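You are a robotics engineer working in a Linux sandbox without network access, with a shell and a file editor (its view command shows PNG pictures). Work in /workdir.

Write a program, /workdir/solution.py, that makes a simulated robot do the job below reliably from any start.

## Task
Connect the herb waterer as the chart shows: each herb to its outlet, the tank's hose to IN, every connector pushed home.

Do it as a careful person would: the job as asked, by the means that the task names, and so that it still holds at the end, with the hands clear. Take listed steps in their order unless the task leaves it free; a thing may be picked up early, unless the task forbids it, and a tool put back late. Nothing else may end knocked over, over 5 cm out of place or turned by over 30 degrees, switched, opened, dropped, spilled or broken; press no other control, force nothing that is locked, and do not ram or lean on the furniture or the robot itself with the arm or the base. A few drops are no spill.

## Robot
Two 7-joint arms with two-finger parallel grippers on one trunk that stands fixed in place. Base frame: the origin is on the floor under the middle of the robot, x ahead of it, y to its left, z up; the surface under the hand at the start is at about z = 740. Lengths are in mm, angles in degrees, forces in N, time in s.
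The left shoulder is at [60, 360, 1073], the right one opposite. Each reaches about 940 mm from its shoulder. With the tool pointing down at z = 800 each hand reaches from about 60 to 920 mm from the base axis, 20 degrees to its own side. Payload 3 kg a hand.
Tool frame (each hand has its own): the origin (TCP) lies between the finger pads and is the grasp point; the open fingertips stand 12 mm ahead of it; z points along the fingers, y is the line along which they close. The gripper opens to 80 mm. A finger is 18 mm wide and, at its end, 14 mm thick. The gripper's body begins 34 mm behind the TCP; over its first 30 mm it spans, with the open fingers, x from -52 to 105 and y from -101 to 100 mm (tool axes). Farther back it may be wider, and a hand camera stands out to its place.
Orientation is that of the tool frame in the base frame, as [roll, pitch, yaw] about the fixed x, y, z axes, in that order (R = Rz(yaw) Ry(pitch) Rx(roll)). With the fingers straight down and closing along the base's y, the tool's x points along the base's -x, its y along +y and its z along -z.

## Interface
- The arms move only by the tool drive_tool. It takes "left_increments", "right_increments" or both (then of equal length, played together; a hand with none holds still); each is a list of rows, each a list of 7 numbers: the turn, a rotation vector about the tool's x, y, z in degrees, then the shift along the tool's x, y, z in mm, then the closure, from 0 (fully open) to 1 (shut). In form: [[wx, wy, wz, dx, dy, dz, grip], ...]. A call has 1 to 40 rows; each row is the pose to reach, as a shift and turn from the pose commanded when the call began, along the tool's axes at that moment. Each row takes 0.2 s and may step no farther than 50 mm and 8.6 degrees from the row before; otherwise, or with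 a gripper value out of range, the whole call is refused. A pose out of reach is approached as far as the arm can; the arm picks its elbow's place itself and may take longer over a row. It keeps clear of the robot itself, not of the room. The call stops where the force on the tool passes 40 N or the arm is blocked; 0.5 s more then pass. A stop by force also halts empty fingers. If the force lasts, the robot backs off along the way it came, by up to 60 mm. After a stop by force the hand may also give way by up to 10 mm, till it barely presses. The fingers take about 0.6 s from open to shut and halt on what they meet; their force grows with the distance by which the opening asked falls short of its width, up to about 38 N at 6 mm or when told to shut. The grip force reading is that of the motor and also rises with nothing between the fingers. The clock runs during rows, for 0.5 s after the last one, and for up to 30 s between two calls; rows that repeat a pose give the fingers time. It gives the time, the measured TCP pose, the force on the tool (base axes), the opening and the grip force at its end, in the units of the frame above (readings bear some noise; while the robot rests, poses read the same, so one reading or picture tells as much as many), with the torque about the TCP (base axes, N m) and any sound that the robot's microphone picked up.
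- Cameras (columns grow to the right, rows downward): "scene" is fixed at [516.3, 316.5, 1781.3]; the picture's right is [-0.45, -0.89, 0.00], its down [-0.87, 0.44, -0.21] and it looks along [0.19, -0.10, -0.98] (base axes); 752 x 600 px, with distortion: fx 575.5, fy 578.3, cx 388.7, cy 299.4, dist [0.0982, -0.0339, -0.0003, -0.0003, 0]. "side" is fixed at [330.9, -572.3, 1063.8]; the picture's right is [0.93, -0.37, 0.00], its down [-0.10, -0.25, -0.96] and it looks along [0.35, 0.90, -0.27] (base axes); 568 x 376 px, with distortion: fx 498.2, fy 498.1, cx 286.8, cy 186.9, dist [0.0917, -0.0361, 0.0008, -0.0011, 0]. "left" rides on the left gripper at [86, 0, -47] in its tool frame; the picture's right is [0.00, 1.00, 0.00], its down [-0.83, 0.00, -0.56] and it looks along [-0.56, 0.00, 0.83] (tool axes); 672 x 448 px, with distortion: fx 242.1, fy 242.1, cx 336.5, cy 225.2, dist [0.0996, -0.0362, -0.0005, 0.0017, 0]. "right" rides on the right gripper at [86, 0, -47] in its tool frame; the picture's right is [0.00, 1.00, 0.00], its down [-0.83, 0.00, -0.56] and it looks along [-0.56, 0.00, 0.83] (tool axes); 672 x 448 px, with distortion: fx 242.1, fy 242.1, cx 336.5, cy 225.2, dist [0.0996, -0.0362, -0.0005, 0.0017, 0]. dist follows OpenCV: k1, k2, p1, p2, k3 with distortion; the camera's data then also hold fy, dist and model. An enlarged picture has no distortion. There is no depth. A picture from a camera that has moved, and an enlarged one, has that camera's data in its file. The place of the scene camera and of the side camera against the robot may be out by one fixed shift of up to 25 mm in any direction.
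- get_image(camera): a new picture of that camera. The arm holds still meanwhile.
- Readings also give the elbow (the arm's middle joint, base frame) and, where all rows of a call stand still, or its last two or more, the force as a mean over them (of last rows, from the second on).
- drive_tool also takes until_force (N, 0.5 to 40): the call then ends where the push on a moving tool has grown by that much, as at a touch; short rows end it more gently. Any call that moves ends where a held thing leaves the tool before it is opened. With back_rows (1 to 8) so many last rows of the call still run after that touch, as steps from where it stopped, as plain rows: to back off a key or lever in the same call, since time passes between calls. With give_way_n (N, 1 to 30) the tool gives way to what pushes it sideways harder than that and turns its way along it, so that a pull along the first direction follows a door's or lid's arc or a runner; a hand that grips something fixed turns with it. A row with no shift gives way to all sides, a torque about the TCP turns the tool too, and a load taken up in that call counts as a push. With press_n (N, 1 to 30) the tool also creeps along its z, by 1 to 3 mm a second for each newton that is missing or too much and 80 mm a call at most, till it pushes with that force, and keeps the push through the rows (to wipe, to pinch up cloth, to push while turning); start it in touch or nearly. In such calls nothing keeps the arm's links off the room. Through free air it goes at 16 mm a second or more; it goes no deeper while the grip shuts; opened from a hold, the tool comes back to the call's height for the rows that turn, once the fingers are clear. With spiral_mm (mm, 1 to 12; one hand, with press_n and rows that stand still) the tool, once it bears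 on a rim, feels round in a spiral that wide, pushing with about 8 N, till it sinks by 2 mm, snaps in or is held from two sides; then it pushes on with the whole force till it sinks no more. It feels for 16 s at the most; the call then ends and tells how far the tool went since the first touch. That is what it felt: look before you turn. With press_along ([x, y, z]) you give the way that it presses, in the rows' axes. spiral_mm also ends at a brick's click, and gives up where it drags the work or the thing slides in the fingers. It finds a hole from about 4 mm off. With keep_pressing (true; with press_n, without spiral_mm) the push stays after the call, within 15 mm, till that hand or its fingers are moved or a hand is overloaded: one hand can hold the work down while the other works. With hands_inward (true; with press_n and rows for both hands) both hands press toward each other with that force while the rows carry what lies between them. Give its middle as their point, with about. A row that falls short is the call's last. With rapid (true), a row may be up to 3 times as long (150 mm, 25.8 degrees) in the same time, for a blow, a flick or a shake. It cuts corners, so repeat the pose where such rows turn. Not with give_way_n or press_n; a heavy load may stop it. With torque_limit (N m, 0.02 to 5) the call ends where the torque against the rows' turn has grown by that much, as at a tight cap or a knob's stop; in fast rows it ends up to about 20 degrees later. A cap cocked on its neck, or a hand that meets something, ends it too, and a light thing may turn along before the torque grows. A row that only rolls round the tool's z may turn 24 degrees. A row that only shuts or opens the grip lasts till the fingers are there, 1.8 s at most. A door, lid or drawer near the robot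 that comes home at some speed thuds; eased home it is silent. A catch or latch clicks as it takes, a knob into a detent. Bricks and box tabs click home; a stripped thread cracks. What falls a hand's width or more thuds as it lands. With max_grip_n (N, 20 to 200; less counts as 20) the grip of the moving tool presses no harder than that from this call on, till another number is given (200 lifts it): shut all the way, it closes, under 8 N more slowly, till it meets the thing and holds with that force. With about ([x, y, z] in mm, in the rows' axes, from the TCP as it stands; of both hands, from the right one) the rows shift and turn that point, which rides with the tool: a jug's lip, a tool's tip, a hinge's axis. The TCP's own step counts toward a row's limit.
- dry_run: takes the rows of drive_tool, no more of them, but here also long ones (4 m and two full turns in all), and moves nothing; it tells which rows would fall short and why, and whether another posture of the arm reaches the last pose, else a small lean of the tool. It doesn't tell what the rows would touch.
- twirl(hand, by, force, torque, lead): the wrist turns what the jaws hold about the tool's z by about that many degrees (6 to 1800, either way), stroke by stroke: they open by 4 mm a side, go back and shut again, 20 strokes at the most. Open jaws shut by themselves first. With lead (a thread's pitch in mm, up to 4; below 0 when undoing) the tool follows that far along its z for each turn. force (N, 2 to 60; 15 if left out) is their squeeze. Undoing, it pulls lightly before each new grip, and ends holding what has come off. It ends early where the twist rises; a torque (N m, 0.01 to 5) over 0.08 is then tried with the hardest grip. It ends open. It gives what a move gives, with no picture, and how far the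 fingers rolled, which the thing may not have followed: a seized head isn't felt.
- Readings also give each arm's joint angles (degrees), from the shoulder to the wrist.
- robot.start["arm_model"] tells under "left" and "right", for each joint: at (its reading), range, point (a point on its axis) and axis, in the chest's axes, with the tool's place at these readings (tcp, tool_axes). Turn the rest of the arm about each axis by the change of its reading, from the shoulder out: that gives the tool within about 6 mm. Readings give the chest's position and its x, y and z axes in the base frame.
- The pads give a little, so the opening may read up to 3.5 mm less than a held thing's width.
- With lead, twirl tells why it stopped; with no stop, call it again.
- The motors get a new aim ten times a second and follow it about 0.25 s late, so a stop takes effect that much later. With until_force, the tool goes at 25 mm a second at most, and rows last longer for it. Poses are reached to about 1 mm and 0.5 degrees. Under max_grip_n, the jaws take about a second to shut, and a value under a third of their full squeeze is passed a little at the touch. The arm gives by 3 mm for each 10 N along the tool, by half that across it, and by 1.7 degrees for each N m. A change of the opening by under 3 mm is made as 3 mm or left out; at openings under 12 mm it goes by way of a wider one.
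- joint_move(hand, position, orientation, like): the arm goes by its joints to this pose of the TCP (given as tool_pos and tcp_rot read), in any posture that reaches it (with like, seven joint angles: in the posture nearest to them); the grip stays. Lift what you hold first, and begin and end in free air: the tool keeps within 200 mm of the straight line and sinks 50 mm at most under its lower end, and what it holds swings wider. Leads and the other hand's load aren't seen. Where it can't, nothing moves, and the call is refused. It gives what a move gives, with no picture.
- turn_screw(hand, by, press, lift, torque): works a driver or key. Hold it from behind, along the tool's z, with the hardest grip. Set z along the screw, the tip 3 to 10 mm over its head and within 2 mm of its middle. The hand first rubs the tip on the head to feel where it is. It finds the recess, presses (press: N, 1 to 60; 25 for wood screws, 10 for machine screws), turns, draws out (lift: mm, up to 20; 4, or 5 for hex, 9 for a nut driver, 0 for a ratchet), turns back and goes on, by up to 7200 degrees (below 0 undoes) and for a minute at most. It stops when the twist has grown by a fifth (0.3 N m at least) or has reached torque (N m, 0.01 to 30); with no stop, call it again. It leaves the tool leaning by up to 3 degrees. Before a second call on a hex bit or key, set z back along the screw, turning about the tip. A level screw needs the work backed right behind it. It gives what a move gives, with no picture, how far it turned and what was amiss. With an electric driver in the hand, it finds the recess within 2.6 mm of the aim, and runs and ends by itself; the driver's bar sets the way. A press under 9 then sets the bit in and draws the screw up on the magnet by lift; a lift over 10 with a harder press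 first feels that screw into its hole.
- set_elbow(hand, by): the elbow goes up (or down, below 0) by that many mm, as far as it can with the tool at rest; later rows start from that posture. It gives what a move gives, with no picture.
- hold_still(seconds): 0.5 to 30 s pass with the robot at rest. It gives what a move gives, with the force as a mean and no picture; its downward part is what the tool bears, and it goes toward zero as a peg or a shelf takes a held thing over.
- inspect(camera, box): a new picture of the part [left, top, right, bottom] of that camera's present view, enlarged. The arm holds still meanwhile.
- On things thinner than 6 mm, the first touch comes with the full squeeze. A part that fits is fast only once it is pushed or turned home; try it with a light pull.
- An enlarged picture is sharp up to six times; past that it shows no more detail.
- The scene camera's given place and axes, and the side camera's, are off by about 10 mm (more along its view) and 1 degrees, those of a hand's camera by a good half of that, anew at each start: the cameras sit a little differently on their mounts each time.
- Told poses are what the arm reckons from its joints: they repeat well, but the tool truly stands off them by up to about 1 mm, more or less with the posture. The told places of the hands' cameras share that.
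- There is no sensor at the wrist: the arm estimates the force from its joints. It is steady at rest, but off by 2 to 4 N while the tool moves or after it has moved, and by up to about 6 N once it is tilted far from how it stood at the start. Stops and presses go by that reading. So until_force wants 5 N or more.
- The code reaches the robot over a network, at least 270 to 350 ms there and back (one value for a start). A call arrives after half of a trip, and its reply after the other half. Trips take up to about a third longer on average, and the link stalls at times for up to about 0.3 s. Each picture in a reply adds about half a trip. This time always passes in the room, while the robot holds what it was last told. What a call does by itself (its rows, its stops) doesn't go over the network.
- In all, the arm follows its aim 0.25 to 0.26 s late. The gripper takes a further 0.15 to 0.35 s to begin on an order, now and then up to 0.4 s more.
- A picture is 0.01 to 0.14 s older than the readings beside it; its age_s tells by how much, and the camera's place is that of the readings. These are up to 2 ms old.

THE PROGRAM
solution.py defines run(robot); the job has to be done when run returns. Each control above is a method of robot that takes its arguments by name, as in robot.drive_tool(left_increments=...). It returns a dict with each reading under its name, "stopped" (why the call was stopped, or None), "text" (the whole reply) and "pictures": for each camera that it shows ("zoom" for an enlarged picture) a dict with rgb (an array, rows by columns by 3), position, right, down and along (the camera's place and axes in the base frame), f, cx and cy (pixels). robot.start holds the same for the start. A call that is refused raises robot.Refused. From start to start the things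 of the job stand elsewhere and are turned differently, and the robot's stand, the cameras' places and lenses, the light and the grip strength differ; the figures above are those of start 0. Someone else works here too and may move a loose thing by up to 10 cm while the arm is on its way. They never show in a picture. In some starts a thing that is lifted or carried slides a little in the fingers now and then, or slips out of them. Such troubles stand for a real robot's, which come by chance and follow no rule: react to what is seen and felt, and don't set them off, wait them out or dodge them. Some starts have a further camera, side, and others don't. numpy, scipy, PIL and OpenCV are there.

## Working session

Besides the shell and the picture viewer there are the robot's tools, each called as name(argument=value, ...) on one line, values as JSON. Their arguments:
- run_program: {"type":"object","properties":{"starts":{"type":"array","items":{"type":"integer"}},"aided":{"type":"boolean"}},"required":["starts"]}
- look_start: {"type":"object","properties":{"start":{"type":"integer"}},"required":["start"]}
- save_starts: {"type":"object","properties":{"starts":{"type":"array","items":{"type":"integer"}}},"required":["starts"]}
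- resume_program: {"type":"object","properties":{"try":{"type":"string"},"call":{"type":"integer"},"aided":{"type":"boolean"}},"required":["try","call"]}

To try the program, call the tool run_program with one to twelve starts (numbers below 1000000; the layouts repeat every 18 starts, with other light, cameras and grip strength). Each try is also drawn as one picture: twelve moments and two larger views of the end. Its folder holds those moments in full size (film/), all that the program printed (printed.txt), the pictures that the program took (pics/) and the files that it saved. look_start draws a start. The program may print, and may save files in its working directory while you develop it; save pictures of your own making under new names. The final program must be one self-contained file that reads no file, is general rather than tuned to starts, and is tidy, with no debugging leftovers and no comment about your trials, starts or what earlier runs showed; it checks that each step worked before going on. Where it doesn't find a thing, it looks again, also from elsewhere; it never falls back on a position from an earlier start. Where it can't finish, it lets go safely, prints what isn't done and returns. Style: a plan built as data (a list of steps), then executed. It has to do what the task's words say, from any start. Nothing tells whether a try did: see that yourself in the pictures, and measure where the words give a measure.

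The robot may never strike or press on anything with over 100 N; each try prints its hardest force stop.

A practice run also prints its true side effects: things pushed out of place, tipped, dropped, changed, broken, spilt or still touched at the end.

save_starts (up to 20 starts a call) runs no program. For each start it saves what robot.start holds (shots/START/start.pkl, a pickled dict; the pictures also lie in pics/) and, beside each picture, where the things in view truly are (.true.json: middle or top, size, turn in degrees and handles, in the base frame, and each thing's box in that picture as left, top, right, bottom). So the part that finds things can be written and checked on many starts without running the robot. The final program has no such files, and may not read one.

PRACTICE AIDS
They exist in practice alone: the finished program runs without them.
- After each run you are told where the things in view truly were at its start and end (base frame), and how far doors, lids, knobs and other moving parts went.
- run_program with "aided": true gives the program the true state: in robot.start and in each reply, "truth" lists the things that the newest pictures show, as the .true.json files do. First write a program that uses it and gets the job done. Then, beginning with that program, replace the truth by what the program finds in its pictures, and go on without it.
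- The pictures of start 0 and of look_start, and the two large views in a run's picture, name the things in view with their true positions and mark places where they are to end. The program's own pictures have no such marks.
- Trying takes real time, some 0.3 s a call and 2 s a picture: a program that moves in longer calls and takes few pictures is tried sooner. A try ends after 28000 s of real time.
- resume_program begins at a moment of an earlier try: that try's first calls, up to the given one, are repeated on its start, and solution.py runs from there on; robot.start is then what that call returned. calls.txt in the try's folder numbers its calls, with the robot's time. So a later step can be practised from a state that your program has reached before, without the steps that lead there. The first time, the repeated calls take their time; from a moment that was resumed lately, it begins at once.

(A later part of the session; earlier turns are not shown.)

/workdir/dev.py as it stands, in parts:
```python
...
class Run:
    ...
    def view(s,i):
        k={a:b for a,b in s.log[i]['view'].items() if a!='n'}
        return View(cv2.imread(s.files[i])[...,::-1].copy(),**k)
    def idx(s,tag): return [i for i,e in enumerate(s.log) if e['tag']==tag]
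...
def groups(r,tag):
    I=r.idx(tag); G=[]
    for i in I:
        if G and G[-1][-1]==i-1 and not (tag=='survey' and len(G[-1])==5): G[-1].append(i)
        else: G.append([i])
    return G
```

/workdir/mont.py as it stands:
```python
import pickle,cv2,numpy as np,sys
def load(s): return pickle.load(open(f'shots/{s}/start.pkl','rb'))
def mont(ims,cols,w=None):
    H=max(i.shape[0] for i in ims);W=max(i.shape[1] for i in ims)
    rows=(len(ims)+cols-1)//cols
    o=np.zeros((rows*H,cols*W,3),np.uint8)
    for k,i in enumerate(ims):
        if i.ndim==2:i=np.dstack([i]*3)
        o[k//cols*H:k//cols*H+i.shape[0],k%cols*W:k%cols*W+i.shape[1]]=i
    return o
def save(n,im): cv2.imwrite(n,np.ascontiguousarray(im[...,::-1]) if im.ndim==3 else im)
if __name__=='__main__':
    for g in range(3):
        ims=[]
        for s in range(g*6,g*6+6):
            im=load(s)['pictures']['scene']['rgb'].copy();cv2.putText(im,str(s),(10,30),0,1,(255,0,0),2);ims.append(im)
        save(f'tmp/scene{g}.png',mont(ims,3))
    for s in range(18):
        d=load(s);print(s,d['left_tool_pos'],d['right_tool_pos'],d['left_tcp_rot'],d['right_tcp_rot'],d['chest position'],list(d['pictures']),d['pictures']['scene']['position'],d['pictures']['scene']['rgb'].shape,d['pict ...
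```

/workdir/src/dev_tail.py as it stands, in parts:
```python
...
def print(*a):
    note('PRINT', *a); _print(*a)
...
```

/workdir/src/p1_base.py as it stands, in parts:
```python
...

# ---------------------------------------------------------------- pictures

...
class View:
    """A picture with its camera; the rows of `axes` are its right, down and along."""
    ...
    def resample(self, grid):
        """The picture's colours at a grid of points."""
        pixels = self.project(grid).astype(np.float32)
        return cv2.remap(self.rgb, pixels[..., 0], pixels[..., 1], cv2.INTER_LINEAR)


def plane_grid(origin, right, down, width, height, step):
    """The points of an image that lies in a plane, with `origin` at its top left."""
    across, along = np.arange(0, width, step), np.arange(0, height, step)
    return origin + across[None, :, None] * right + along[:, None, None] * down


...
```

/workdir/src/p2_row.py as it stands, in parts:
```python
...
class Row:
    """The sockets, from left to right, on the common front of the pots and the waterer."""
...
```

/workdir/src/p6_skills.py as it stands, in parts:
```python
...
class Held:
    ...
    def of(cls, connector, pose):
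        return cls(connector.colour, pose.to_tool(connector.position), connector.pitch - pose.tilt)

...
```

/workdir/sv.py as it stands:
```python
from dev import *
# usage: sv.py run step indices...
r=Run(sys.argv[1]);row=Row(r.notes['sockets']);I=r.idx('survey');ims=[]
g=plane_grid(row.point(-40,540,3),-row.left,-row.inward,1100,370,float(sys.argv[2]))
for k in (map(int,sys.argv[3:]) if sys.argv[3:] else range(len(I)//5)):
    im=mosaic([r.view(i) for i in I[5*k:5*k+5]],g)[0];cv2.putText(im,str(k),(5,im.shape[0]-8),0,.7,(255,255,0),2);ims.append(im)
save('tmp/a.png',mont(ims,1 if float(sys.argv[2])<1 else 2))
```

run_program(starts=[1,2])

```text
start 1: the program ran to its end; ended at 761 s after 476 calls; force stops 0; side effects: none; picture: runs/019_start1/film.png
truly, at the start (base frame, mm): black tube middle [446.0, 61.0, 743.0]; green connector middle [464.0, 357.0, 748.0], turned 152.0 degrees; green connector middle [428.0, -235.0, 748.0], turned 168.0 degrees; black tube middle [470.0, 293.0, 744.0]; green connector middle [479.0, 589.0, 748.0], turned 160.0 degrees; green connector middle [418.0, 2.0, 748.0], turned -106.0 degrees; black tube middle [503.0, 90.0, 744.0]; green connector middle [499.0, 386.0, 748.0], turned 171.0 degrees; green connector middle [504.0, -206.0, 748.0], turned 165.0 degrees; black tube middle [498.0, 150.0, 743.0]; green connector middle [545.0, 442.0, 748.0], turned 161.0 degrees; green connector middle [474.0, -144.0, 748.0], turned 168.0 degrees; black tube middle [579.0, 90.0, 743.0]; green connector middle [599.0, 386.0, 748.0], turned 164.0 degrees; green connector middle [560.0, -206.0, 748.0], turned 172.0 degrees; blue hose middle [609.0, -146.0, 745.0]
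truly, at the end (base frame, mm): black tube middle [548.0, 162.0, 761.0]; green connector middle [666.0, 285.0, 780.0], turned 87.0 degrees; green connector middle [668.0, 200.0, 780.0], turned 165.0 degrees; black tube middle [462.0, 188.0, 734.0]; green connector middle [492.0, 443.0, 748.0], turned 16.0 degrees; green connector middle [333.0, 59.0, 601.0], turned 10.0 degrees; black tube middle [497.0, 185.0, 750.0]; green connector middle [663.0, 385.0, 780.0], turned 31.0 degrees; green connector middle [477.0, -95.0, 748.0], turned -169.0 degrees; black tube middle [522.0, 26.0, 760.0]; green connector middle [668.0, 86.0, 780.0], turned -83.0 degrees; green connector middle [667.0, -85.0, 780.0], turned 148.0 degrees; black tube middle [551.0, 85.0, 743.0]; green connector middle [599.0, 376.0, 748.0], turned 167.0 degrees; green connector middle [560.0, -208.0, 748.0], turned -167.0 degrees; blue hose middle [585.0, -158.0, 752.0]
s not reach [ 500.  120. 1170.]
pot 5 to outlet 2 (from the left): the left hand does not reach [ 500.  120. 1170.]
pot 5 to outlet 2 (from the left): the left hand does not reach [ 500.  120. 1170.]
pot 5 to outlet 2 (from the left): the left hand does not reach [ 500.  120. 1170.]
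pot 5 to outlet 2 (from the left): the left hand does not reach [ 500.  120. 1170.]
pot 5 to outlet 2 (from the left): the left hand does not reach [ 500.  120. 1170.]
pot 5 to outlet 2 (from the left): the left hand does not reach [ 500.  120. 1170.]
pot 1 to outlet 3 (from the left): the left hand does not reach [ 500.  120. 1170.]
pot 1 to outlet 3 (from the left): the left hand does not reach [ 500.  120. 1170.]
pot 1 to outlet 3 (from the left): the left hand does not reach [ 500.  120. 1170.]
pot 1 to outlet 3 (from the left): the left hand does not reach [ 500.  120. 1170.]
pot 1 to outlet 3 (from the left): the left hand does not reach [ 500.  120. 1170.]
pot 1 to outlet 3 (from the left): the left hand does not reach [ 500.  120. 1170.]
pot 1 to outlet 3 (from the left): the left hand does not reach [ 500.  120. 1170.]
pot 1 to outlet 3 (from the left): the left hand does not reach [ 500.  120. 1170.]
pot 2 to outlet 5 (from the left): the left hand does not reach [608. 377. 875.]
pot 3 to outlet 1 (from the left): the left hand does not reach [618. 277. 875.]
pot 3 to outlet 1 (from the left): the left hand does not reach [623. 200. 875.]
pot 4 to outlet 4 (from the left): the left hand does not reach [623.  86. 875.]
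the tank's hose to IN: the left hand does not reach [623.   0. 875.]
pot 4 to outlet 4 (from the left): the left hand does not reach [621. -85. 874.]
Not done: the tank's hose to IN; pot 3 to outlet 1 (from the left); pot 4 to outlet 4 (from the left); pot 2 to outlet 5 (from the left); pot 5 to outlet 2 (from the left); pot 1 to outlet 3 (from the left)
Traceback (most recent call last):
  File "solution.py", line 1577, in run
    (EXPERIMENT or _run)(robot)
    ~~~~~~~~~~~~~~~~~~~~^^^^^^^
  File "solution.py", line 1509, in run
    worker.park(arm)
    ~~~~~~~~~~~^^^^^
  File "solution.py", line 1014, in park
    arm.move(arm.pose.at_height(max(arm.pose.position[2], 930.0)), rest)
    ~~~~~~~~^^^^^^^^^^^^^^^^^^^^^^^^^^^^^^^^^^^^^^^^^^^^^^^^^^^^^^^^^^^^
  File "solution.py", line 274, in move
    raise Trouble(f"the {self.name} hand does not reach {np.round(waypoints[-1].position)}")
<run_path>.Trouble: the left hand does not reach [ 350.  430. 1080.]

start 2: the program ran to its end; ended at 21 s after 18 calls; force stops 0; side effects: none; picture: runs/019_start2/film.png
truly, at the start (base frame, mm): black tube middle [428.0, 185.0, 743.0]; green connector middle [424.0, 482.0, 748.0], turned 169.0 degrees; green connector middle [433.0, -112.0, 748.0], turned 176.0 degrees; black tube middle [477.0, 204.0, 743.0]; green connector middle [477.0, 501.0, 748.0], turned 168.0 degrees; green connector middle [476.0, -92.0, 748.0], turned 175.0 degrees; black tube middle [526.0, 146.0, 743.0]; green connector middle [513.0, 442.0, 748.0], turned 158.0 degrees; green connector middle [540.0, -151.0, 748.0], turned 160.0 degrees; black tube middle [558.0, 305.0, 743.0]; green connector middle [572.0, 602.0, 748.0], turned 151.0 degrees; green connector middle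 [546.0, 9.0, 748.0], turned 172.0 degrees; black tube middle [593.0, 166.0, 743.0]; green connector middle [637.0, 456.0, 748.0], turned 133.0 degrees; green connector middle [593.0, -130.0, 748.0], turned 171.0 degrees; blue hose middle [612.0, -94.0, 745.0]
truly, at the end (base frame, mm): black tube middle [428.0, 185.0, 743.0]; green connector middle [424.0, 482.0, 748.0], turned 169.0 degrees; green connector middle [433.0, -112.0, 748.0], turned 176.0 degrees; black tube middle [477.0, 204.0, 743.0]; green connector middle [477.0, 501.0, 748.0], turned 168.0 degrees; green connector middle [476.0, -92.0, 748.0], turned 175.0 degrees; black tube middle [526.0, 146.0, 743.0]; green connector middle [513.0, 442.0, 748.0], turned 158.0 degrees; green connector middle [540.0, -151.0, 748.0], turned 160.0 degrees; black tube middle [558.0, 305.0, 743.0]; green connector middle [572.0, 602.0, 748.0], turned 151.0 degrees; green connector middle [546.0, 9.0, 748.0], turned 172.0 degrees; black tube middle [593.0, 166.0, 743.0]; green connector middle [637.0, 456.0, 748.0], turned 133.0 degrees; green connector middle [593.0, -130.0, 748.0], turned 171.0 degrees; blue hose middle [612.0, -94.0, 745.0]
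Not done: 9 sockets are in sight, not 11
```

```bash
cd /workdir; ls runs | tail -3
```

```text
018_start0
019_start1
019_start2
```

```bash
cd /workdir && grep -v "does not reach \[ 500" runs/019_start1/events.txt | head -90; python sv.py 019_start1 1.45
```

```text
[50 p28 t72] MOVE the tank's hose t 8 [ 63.1 -53.3   7.5] 89 [90, 90, 90, 90, 90] 11
[50 p28 t72] rake [ 47.9 -57.3  19.5] left
[61 p33 t99] MOVE the tank's hose t 8 [138.5 -54.2   7.5] 102 [90, 90, 90, 90, 90] 11
[66 p35 t116] close [140.2 -54.7   8.6] 101.24 -0.62 0.80
[70 p35 t124] gripped right [138.7 -62.1  20.9] [101.6  28.1   0. ] F[0.3 1.8 2.9] o14.1
[76 p38 t134] held [ 0.1  0.8 -0.9] -0.09 -1.03 -0.12 0.66 box [ 0.1  0.4 -0.2] -0.10
[80 p38 t147] push 30.00 [1.3 0.1 0. ] -0.43 [-2.1 -0.6 -1.3] [ 0.  -0.3  0.3]
[84 p39 t152] gap -0.00
[91 p44 t158] MOVE pot 3 to outlet 1 2 [200.8 228.9   7.5] 86 [90, 90, 90, 90, 90] 10
[96 p46 t176] close [202.4 228.7   7.6] 86.90 0.84 0.92
[100 p46 t184] gripped left [203.2 221.3  20.8] [87.2 28.1 -0.4] F[ 1.   0.  -0.8] o14.1
[106 p49 t193] held [-0.   0.5  0.4] -0.05 -2.34 -0.06 0.84 box [0.1 0.1 0.4] 0.01
[110 p49 t208] push 30.00 [15.3 -2.2  0. ] -0.44 [-16.9  -6.3   2.5] [-0.1  0.   0. ]
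[115 p49 t216] PRINT pot 3 to outlet 1 (from the left): the left hand does not reach [605. 283. 875.]
[124 p54 t225] MOVE pot 3 to outlet 1 3 [ 256.4 -317.3    7.5] 270 [50, 90, 50, 90, 89] 9
[129 p56 t242] close [ 256.6 -317.1    7.9] 270.00 -1.37 0.91
[133 p56 t250] gripped right [ 256.1 -309.7   20.4] [-89.9  27.8   0.2] F[0.6 0.1 2.9] o14.1
[139 p59 t259] held [0.1 0.3 0.4] -0.02 0.04 -0.17 0.82 box [ 0.1 -0.6 -0.2] 0.15
[143 p59 t273] push 30.00 [0.7 0.8 0.7] -0.66 [-1.   2.4 -0.2] [-0.2 -0.1  0.2]
[147 p60 t278] gap 0.24
[154 p65 t283] MOVE pot 4 to outlet 4 9 [ 210.4 -271.6    7.5] 269 [90, 90, 90] 7
[158 p67 t298] close [ 210.6 -272.8    7.9] 268.54 -1.51 0.91
[162 p67 t305] gripped right [ 209.3 -265.6   21. ] [-91.4  28.1   0. ] F[1.5 0.6 3.5] o14.1
[168 p70 t314] held [ 0.1  0.5 -0.7] -0.01 -0.40 -0.11 0.83 box [ 0.3  0.2 -0.1] 0.01
[172 p70 t329] push 30.00 [ 8.   0.9 -0. ] -0.50 [-4.9  2.9 -1.2] [-0.2 -0.2 -0.2]
[176 p71 t335] gap -0.12
[183 p76 t341] MOVE pot 4 to outlet 4 6 [124.  265.2   7.5] 80 [44, 44, 69] 6
[188 p78 t359] close [125.5 264.7   8.6] 80.89 -0.86 0.93
[192 p78 t367] gripped left [126.6 257.7  21.6] [81.2 28.2 -0.3] F[ 0.1 -0.3  0.5] o13.7
[198 p81 t376] held [-0.   0.6 -0.5] -0.00 -1.16 -0.06 0.84 box [0.8 0.5 0.6] 0.08
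[202 p81 t391] push 30.00 [6.8 0.1 0.2] -0.76 [-4.3  1.   0.2] [-0.1 -0.1 -0.2]
[206 p82 t397] gap -0.12
[213 p87 t403] MOVE pot 2 to outlet 5 1 [162.9 220.8   7.6] 70 [64, 90] 5
[218 p89 t417] close [164.5 220.5   8.1] 70.72 0.97 0.81
[222 p89 t424] gripped left [167.  213.1  20.9] [71.  28.  -0.3] F[-0.9  0.7  0.3] o14.1
[228 p92 t433] held [-0.   0.7  1.9] 0.12 4.54 -0.03 0.89 box [ 5.9 -2.7 -0. ] 3.57
[231 p92 t447] push 30.00 [11.7  4.1  0.9] -0.60 [-23.7   4.5   2.8] [ 0.3 -0.1 -0. ]
[236 p92 t456] PRINT pot 2 to outlet 5 (from the left): the left hand does not reach [608. 377. 875.]
[332 p92 t575] PRINT pot 2 to outlet 5 (from the left): the left hand does not reach [608. 377. 875.]
[336 p92 t580] PRINT pot 3 to outlet 1 (from the left): the left hand does not reach [618. 277. 875.]
[340 p92 t586] PRINT pot 3 to outlet 1 (from the left): the left hand does not reach [623. 200. 875.]
[344 p92 t591] PRINT pot 4 to outlet 4 (from the left): the left hand does not reach [623.  86. 875.]
[348 p92 t597] PRINT the tank's hose to IN: the left hand does not reach [623.   0. 875.]
[352 p92 t602] PRINT pot 4 to outlet 4 (from the left): the left hand does not reach [621. -85. 874.]
[452 p92 t727] PRINT pot 2 to outlet 5 (from the left): the left hand does not reach [608. 377. 875.]
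[456 p92 t732] PRINT pot 3 to outlet 1 (from the left): the left hand does not reach [618. 277. 875.]
[460 p92 t738] PRINT pot 3 to outlet 1 (from the left): the left hand does not reach [623. 200. 875.]
[464 p92 t744] PRINT pot 4 to outlet 4 (from the left): the left hand does not reach [623.  86. 875.]
[468 p92 t750] PRINT the tank's hose to IN: the left hand does not reach [623.   0. 875.]
[472 p92 t755] PRINT pot 4 to outlet 4 (from the left): the left hand does not reach [621. -85. 874.]
[474 p92 t758] PRINT Not done: the tank's hose to IN; pot 3 to outlet 1 (from the left); pot 4 to outlet 4 (from the left); pot 2 to outlet 5 (from the left); pot 5 to outlet 2 (from the left); pot 1 to outlet 3 (from the left)
[476 p92 t760] PRINT Traceback (most recent call last):
  File "solution.py", line 1577, in run
    (EXPERIMENT or _run)(robot)
    ~~~~~~~~~~~~~~~~~~~~^^^^^^^
  File "solution.py", line 1509, in run
    worker.park(arm)
    ~~~~~~~~~~~^^^^^
  File "solution.py", line 1014, in park
    arm.move(arm.pose.at_height(max(arm.pose.position[2], 930.0)), rest)
    ~~~~~~~~^^^^^^^^^^^^^^^^^^^^^^^^^^^^^^^^^^^^^^^^^^^^^^^^^^^^^^^^^^^^
  File "solution.py", line 274, in move
    raise Trouble(f"the {self.name} hand does not reach {np.round(waypoints[-1].position)}")
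<run_path>.Trouble: the left hand does not reach [ 350.  430. 1080.]
```

View /workdir/runs/019_start1/film.png

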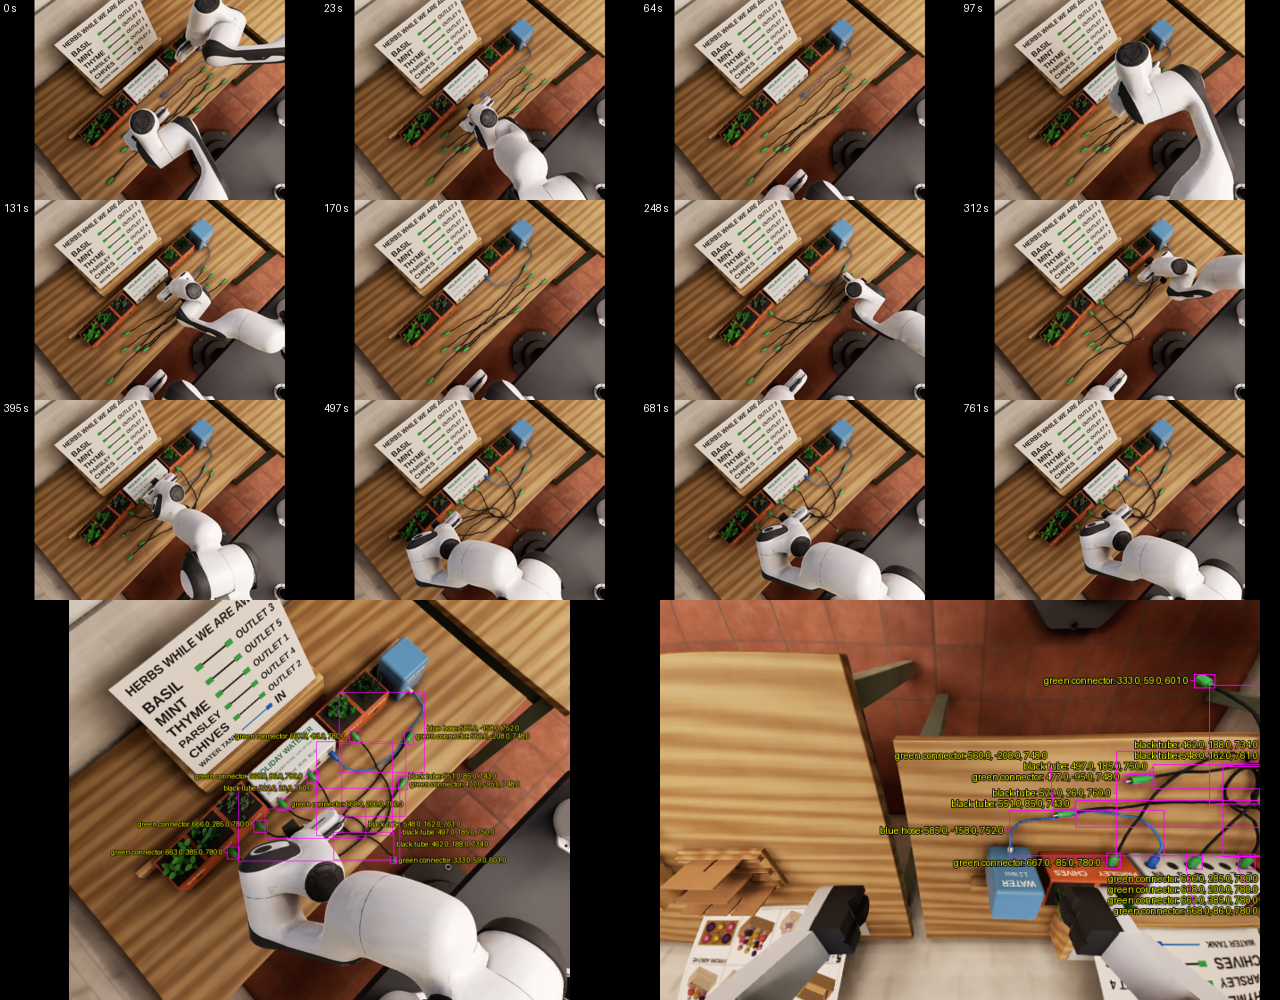

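View /workdir/tmp/a.png

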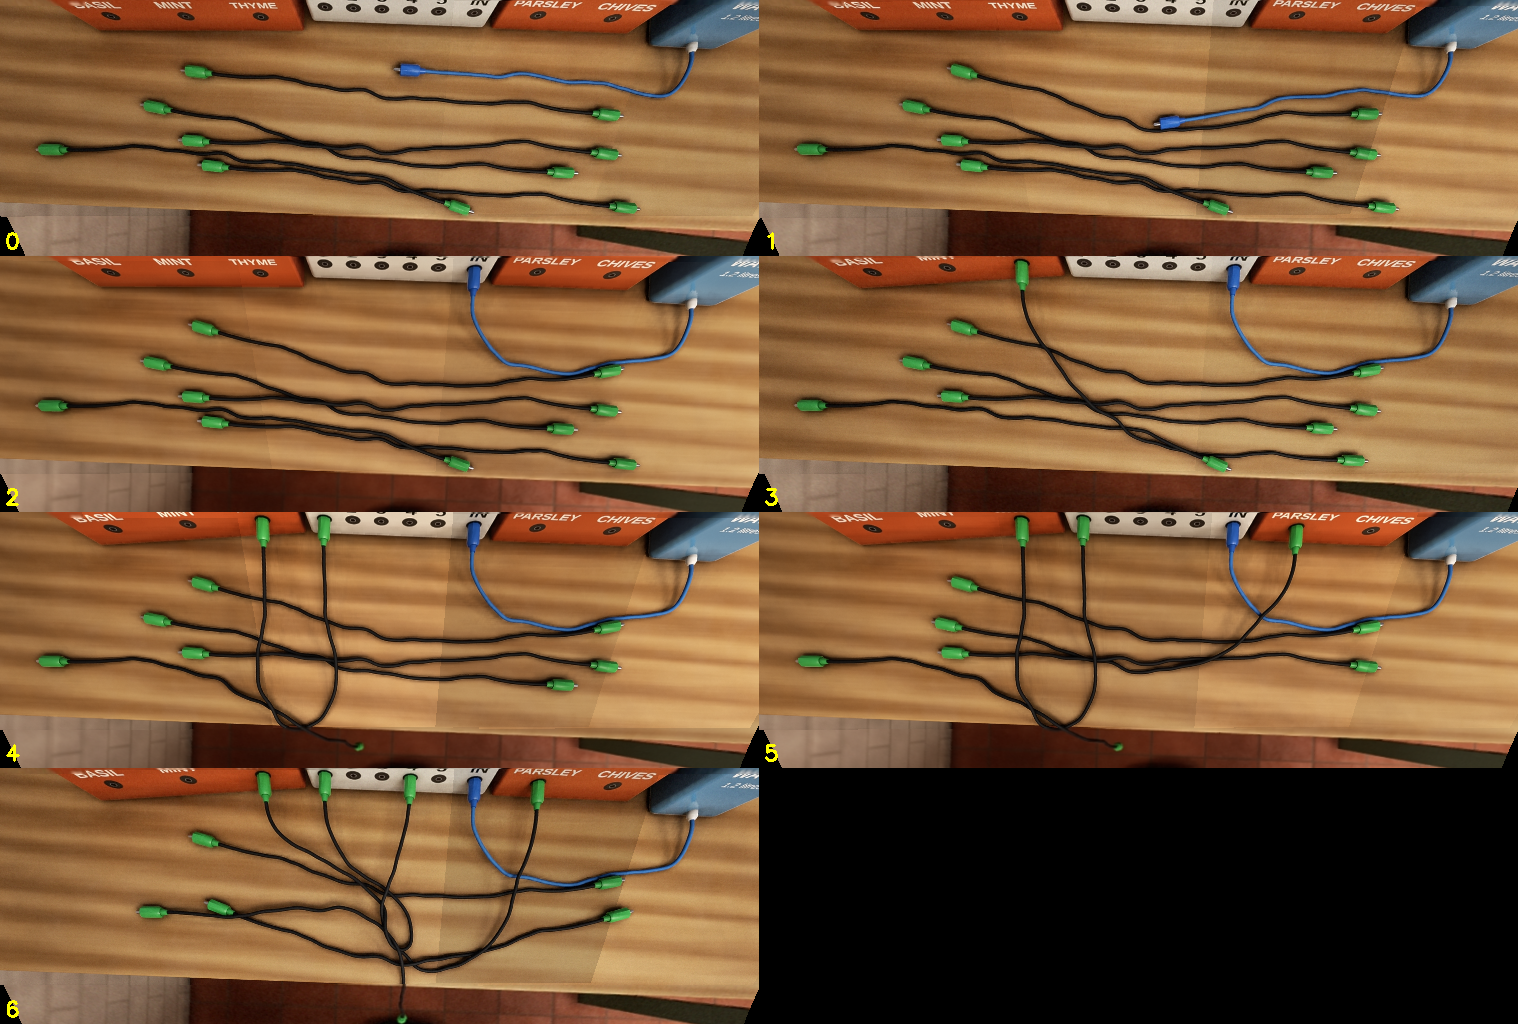

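```bash
cd /workdir && ls runs/019_start1 runs/019_start1/film; sed -n 105,118p runs/019_start1/calls.txt; sed -n 228,240p runs/019_start1/calls.txt; python - <<'E'
import cv2,glob,numpy as np
F=sorted(glob.glob('runs/019_start1/film/*'))
ims=[cv2.imread(f) for f in F]
print([(f,i.shape) for f,i in zip(F,ims)])
E
```

```text
runs/019_start1:
calls.txt
events.txt
film
film.png
log.pkl
pics
printed.txt
solution.py

runs/019_start1/film:
00_0s.png
01_23s.png
02_64s.png
03_97s.png
04_131s.png
05_170s.png
06_248s.png
07_312s.png
08_395s.png
09_497s.png
10_681s.png
11_761s.png
105 193.0 s inspect
106 193.5 s inspect
107 196.1 s drive_tool
108 197.5 s drive_tool
109 198.9 s drive_tool
110 207.7 s drive_tool
111 210.4 s drive_tool
112 212.2 s drive_tool
113 213.8 s drive_tool
114 215.0 s drive_tool
115 216.0 s drive_tool
116 217.3 s drive_tool
117 219.6 s drive_tool
118 222.8 s drive_tool
228 433.7 s inspect
229 436.5 s drive_tool
230 437.9 s drive_tool
231 446.7 s drive_tool
232 449.2 s drive_tool
233 451.8 s drive_tool
234 453.5 s drive_tool
235 455.2 s drive_tool
236 456.2 s drive_tool
237 458.1 s drive_tool
238 459.3 s drive_tool
239 460.3 s drive_tool
240 461.5 s drive_tool
[('runs/019_start1/film/00_0s.png', (400, 640, 3)), ('runs/019_start1/film/01_23s.png', (400, 640, 3)), ('runs/019_start1/film/02_64s.png', (400, 640, 3)), ('runs/019_start1/film/03_97s.png', (400, 640, 3)), ('runs/019_start1/film/04_131s.png', (400, 640, 3)), ('runs/019_start1/film/05_170s.png', (400, 640, 3)), ('runs/019_start1/film/06_248s.png', (400, 640, 3)), ('runs/019_start1/film/07_312s.png', (400, 640, 3)), ('runs/019_start1/film/08_395s.png', (400, 640, 3)), ('runs/019_start1/film/09_497s.png', (400, 640, 3)), ('runs/019_start1/film/10_681s.png', (400, 640, 3)), ('runs/019_start1/film/11_761s.png',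 (400, 640, 3))]
```

```bash
cd /workdir && cat > t2.py <<'E'
from dev import *
import glob
F=sorted(glob.glob('runs/019_start1/film/*'))
ims=[cv2.resize(cv2.imread(F[k])[30:380,70:470,::-1],None,fx=2,fy=2,interpolation=cv2.INTER_CUBIC) for k in (2,6,7,9)]
save('tmp/a.png',mont(ims,2))
r=Run('019_start1');row=Row(r.notes['sockets'])
ims=[cv2.rotate(r.view(i).rgb,cv2.ROTATE_180) for i in [r.idx('survey')[k] for k in (10,15)]+r.idx('read_chart')[:2]]
save('tmp/b.png',mont(ims,2))
E
python t2.py
```

```text
(no output)
```

View /workdir/tmp/a.png

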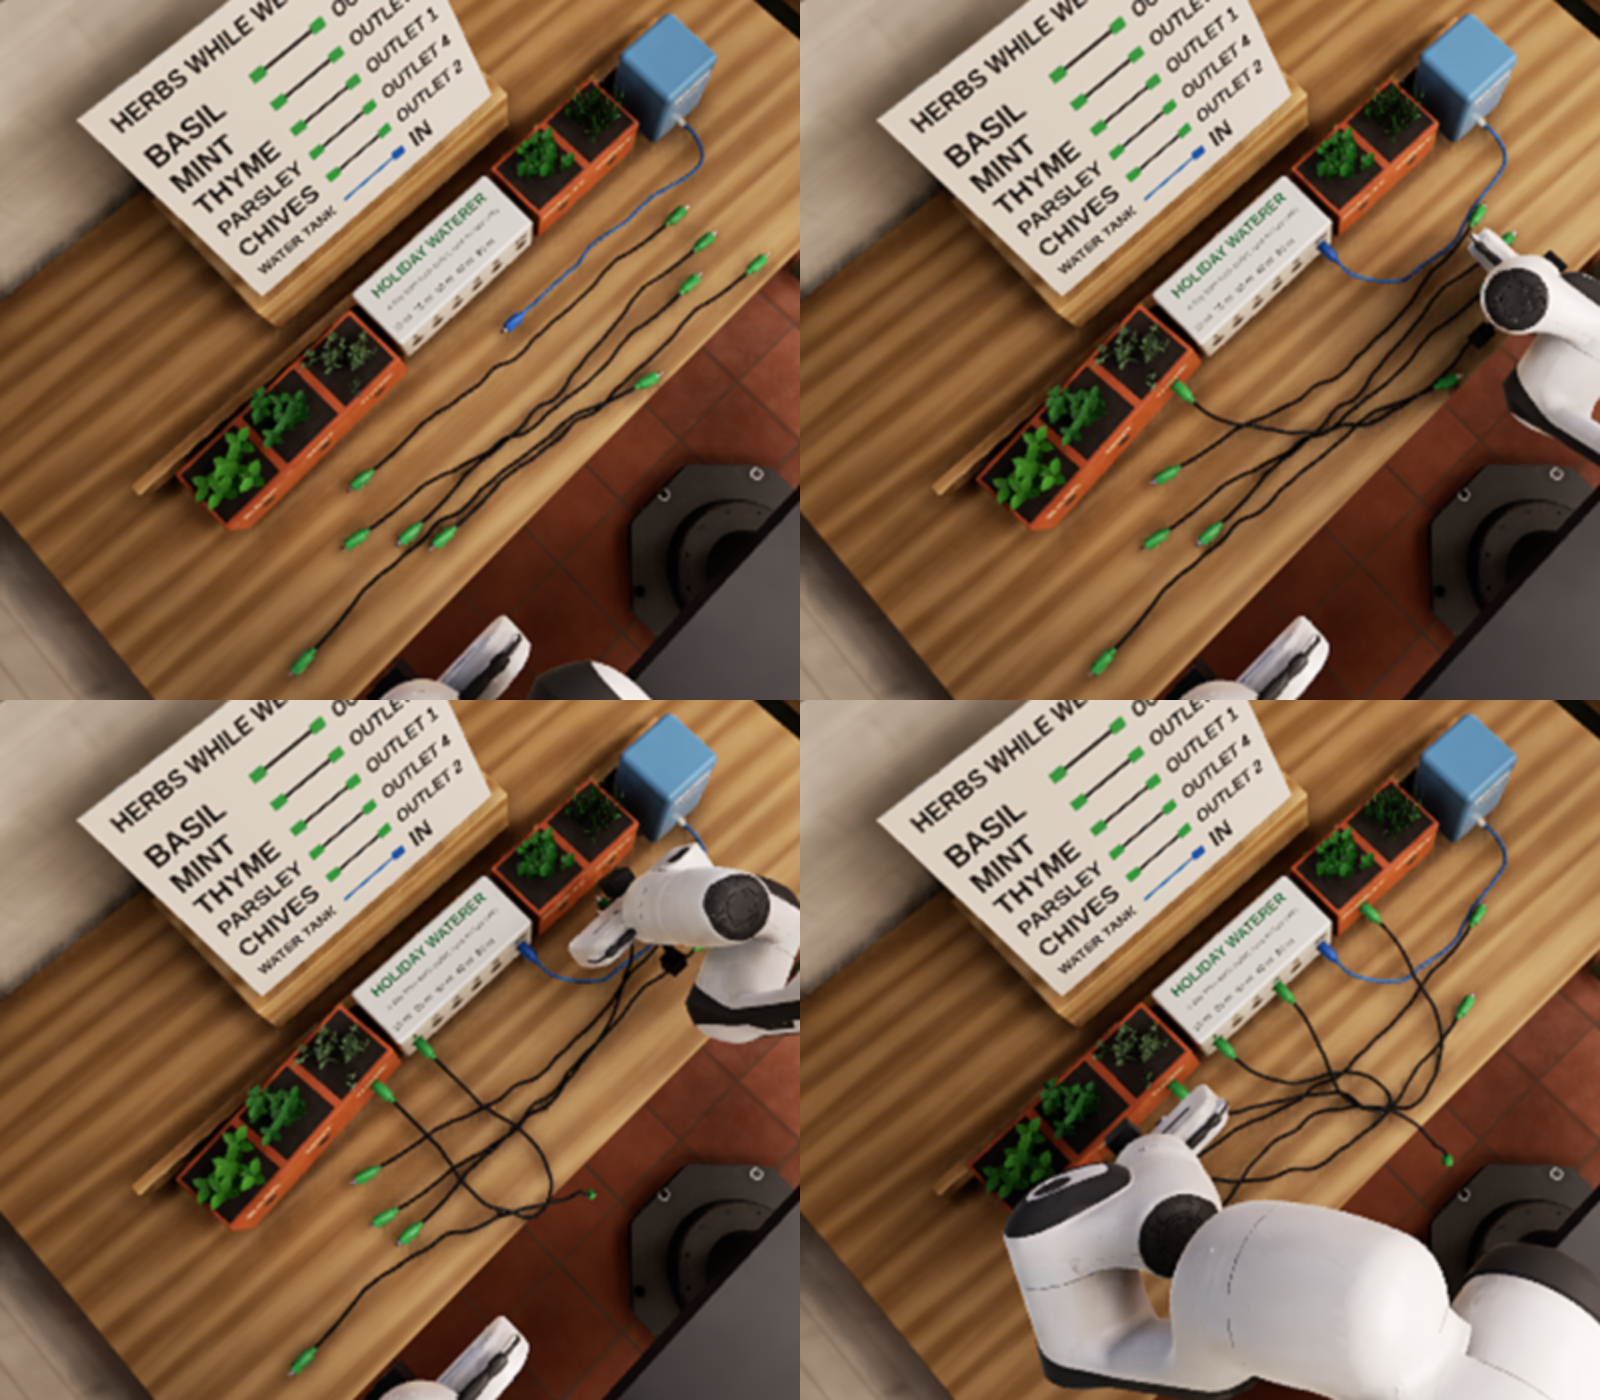

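View /workdir/tmp/b.png

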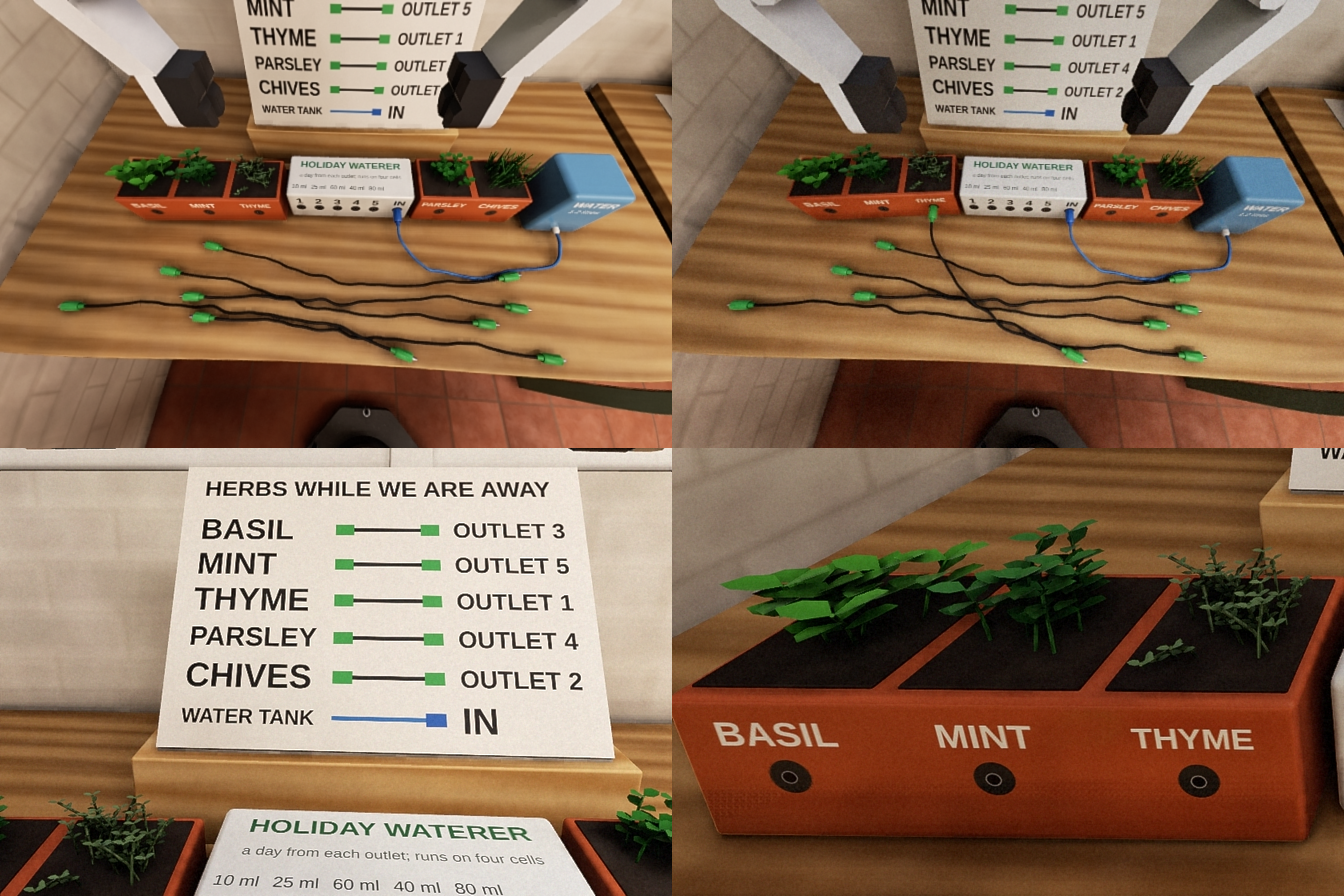

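```bash
cd /workdir && cat > t2.py <<'E'
from dev import *
r=Run('019_start1');row=Row(r.notes['sockets'])
I=r.idx('survey')
ims=[cv2.rotate(r.view(i).rgb,cv2.ROTATE_180) for i in [I[13],I[18],I[33]]+groups(r,'sight')[-1]]
save('tmp/a.png',mont(ims,2))
print(row.sockets,row.yaw)
for i in groups(r,'sight')[-1]+groups(r,'sight')[1]: print(r.log[i]['pose'])
E
python t2.py
```

```text
[[ 657.7  485.5  779.7]
 [ 660.7  385.   779.9]
 [ 664.2  285.2  779.8]
 [ 680.3  199.9  779.8]
 [ 680.3  162.   779.9]
 [ 680.3  123.9  779.8]
 [ 680.3   85.9  779.8]
 [ 680.1   48.   779.8]
 [ 680.    -0.1  779.8]
 [ 680.   -85.   779.6]
 [ 679.9 -185.   779.5]] 2.176788463809196
{'position': array([600.2, 350.7, 824. ]), 'yaw': np.float64(1.709201607277482), 'tilt': np.float64(27.00014120064213), 'roll': np.float64(-0.178201230249577)}
{'position': array([598.1, 415.3, 823.1]), 'yaw': np.float64(1.7092016072774785), 'tilt': np.float64(27.00014120064213), 'roll': np.float64(-0.178201230249577)}
{'position': array([598.1, 415.3, 823.1]), 'yaw': np.float64(1.7092016072774785), 'tilt': np.float64(27.00014120064213), 'roll': np.float64(-0.178201230249577)}
{'position': array([602.3, 314.4, 822.5]), 'yaw': np.float64(1.837130369451641), 'tilt': np.float64(27.200319306655153), 'roll': np.float64(0.26682465724894844)}
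{'position': array([603.6, 252.6, 823.9]), 'yaw': np.float64(1.871446446899908), 'tilt': np.float64(27.200886976427366), 'roll': np.float64(-0.44470700728333995)}
{'position': array([603.6, 252.6, 823.9]), 'yaw': np.float64(1.871446446899908), 'tilt': np.float64(27.200886976427366), 'roll': np.float64(-0.44470700728333995)}
```

View /workdir/tmp/a.png

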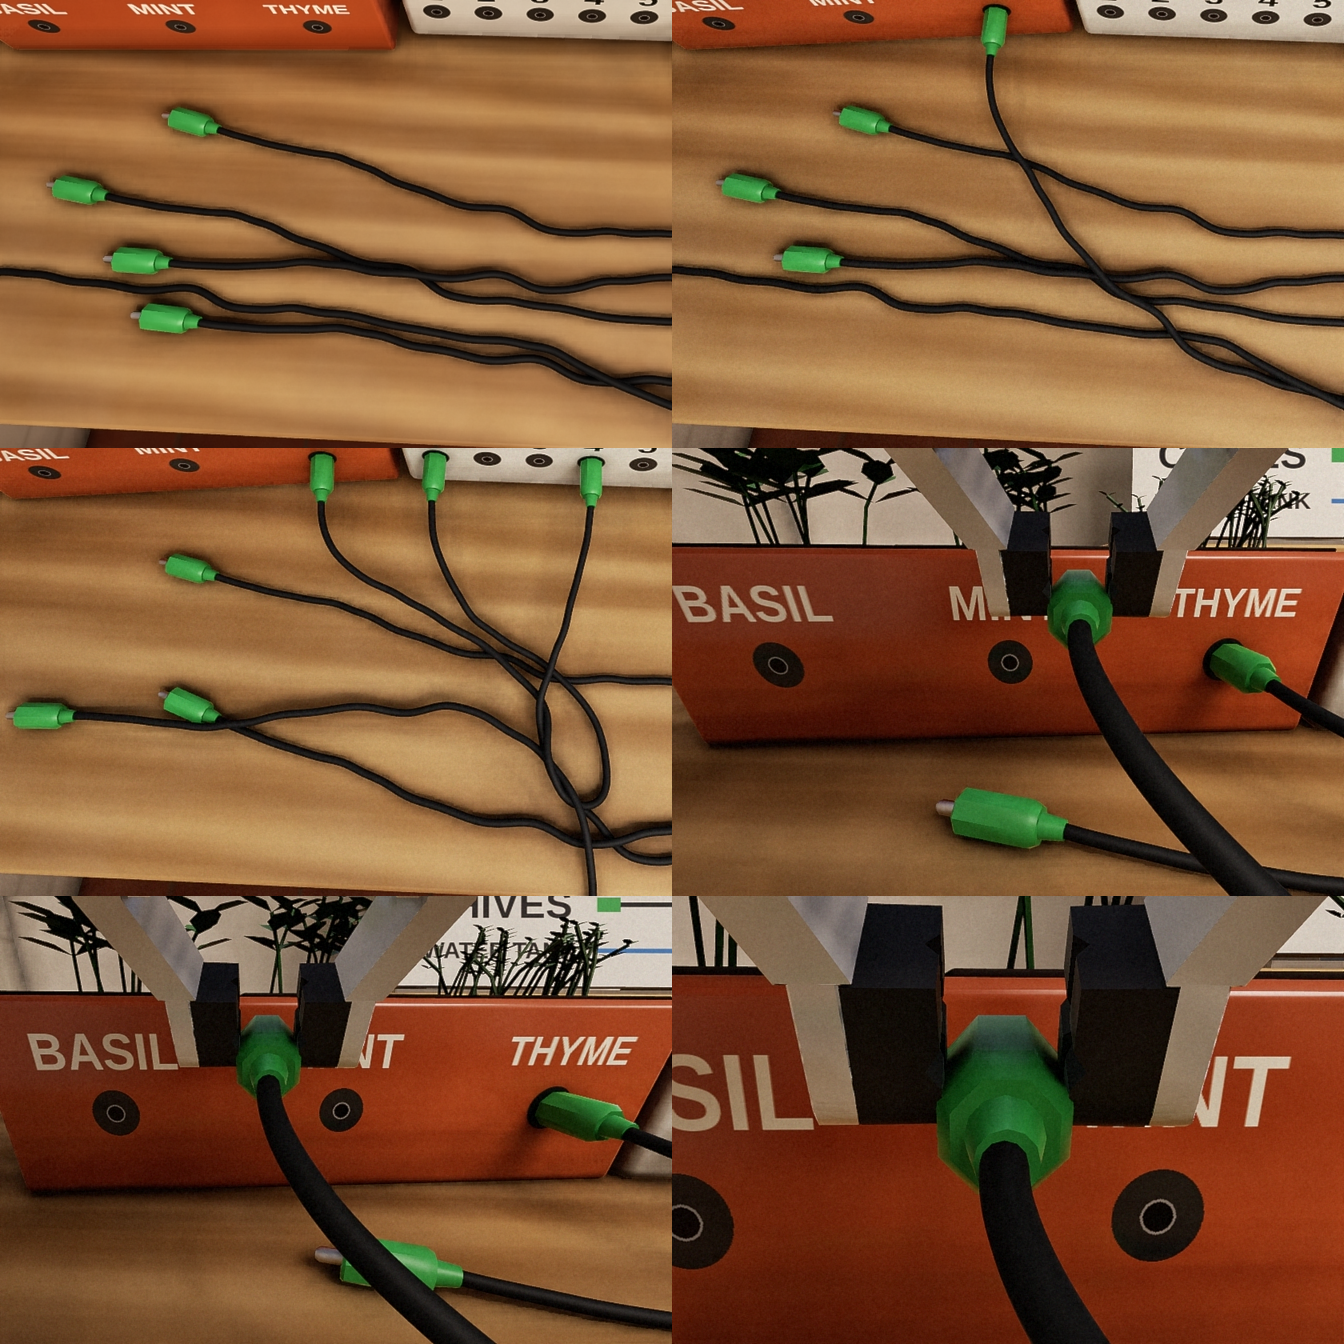

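```bash
cd /workdir && cat > t2.py <<'E'
from dev import *
import json
ims=[]
for s in range(18):
    d=pickle.load(open(f'shots/{s}/start.pkl','rb'))
    v=View.of(d['pictures']['scene'])
    T=json.load(open(glob.glob(f'shots/{s}/pics/*scene.true.json')[0]))
    T=T if isinstance(T,list) else T['things']
    h=[t for t in T if 'hose' in t['name']]
    c=np.array(h[0]['centre']) if h else np.array([650,0,0])
    g=plane_grid(np.array([c[0]+230,c[1]+760,815.]),np.array([0,-1.,0]),np.array([-1.,0,0]),1050,230,1.35)
    im=v.resample(g); cv2.putText(im,str(s),(5,20),0,.7,(255,255,0),2); ims.append(im)
save('tmp/a.png',mont(ims,2))
E
python t2.py
```

```text
(no output)
```

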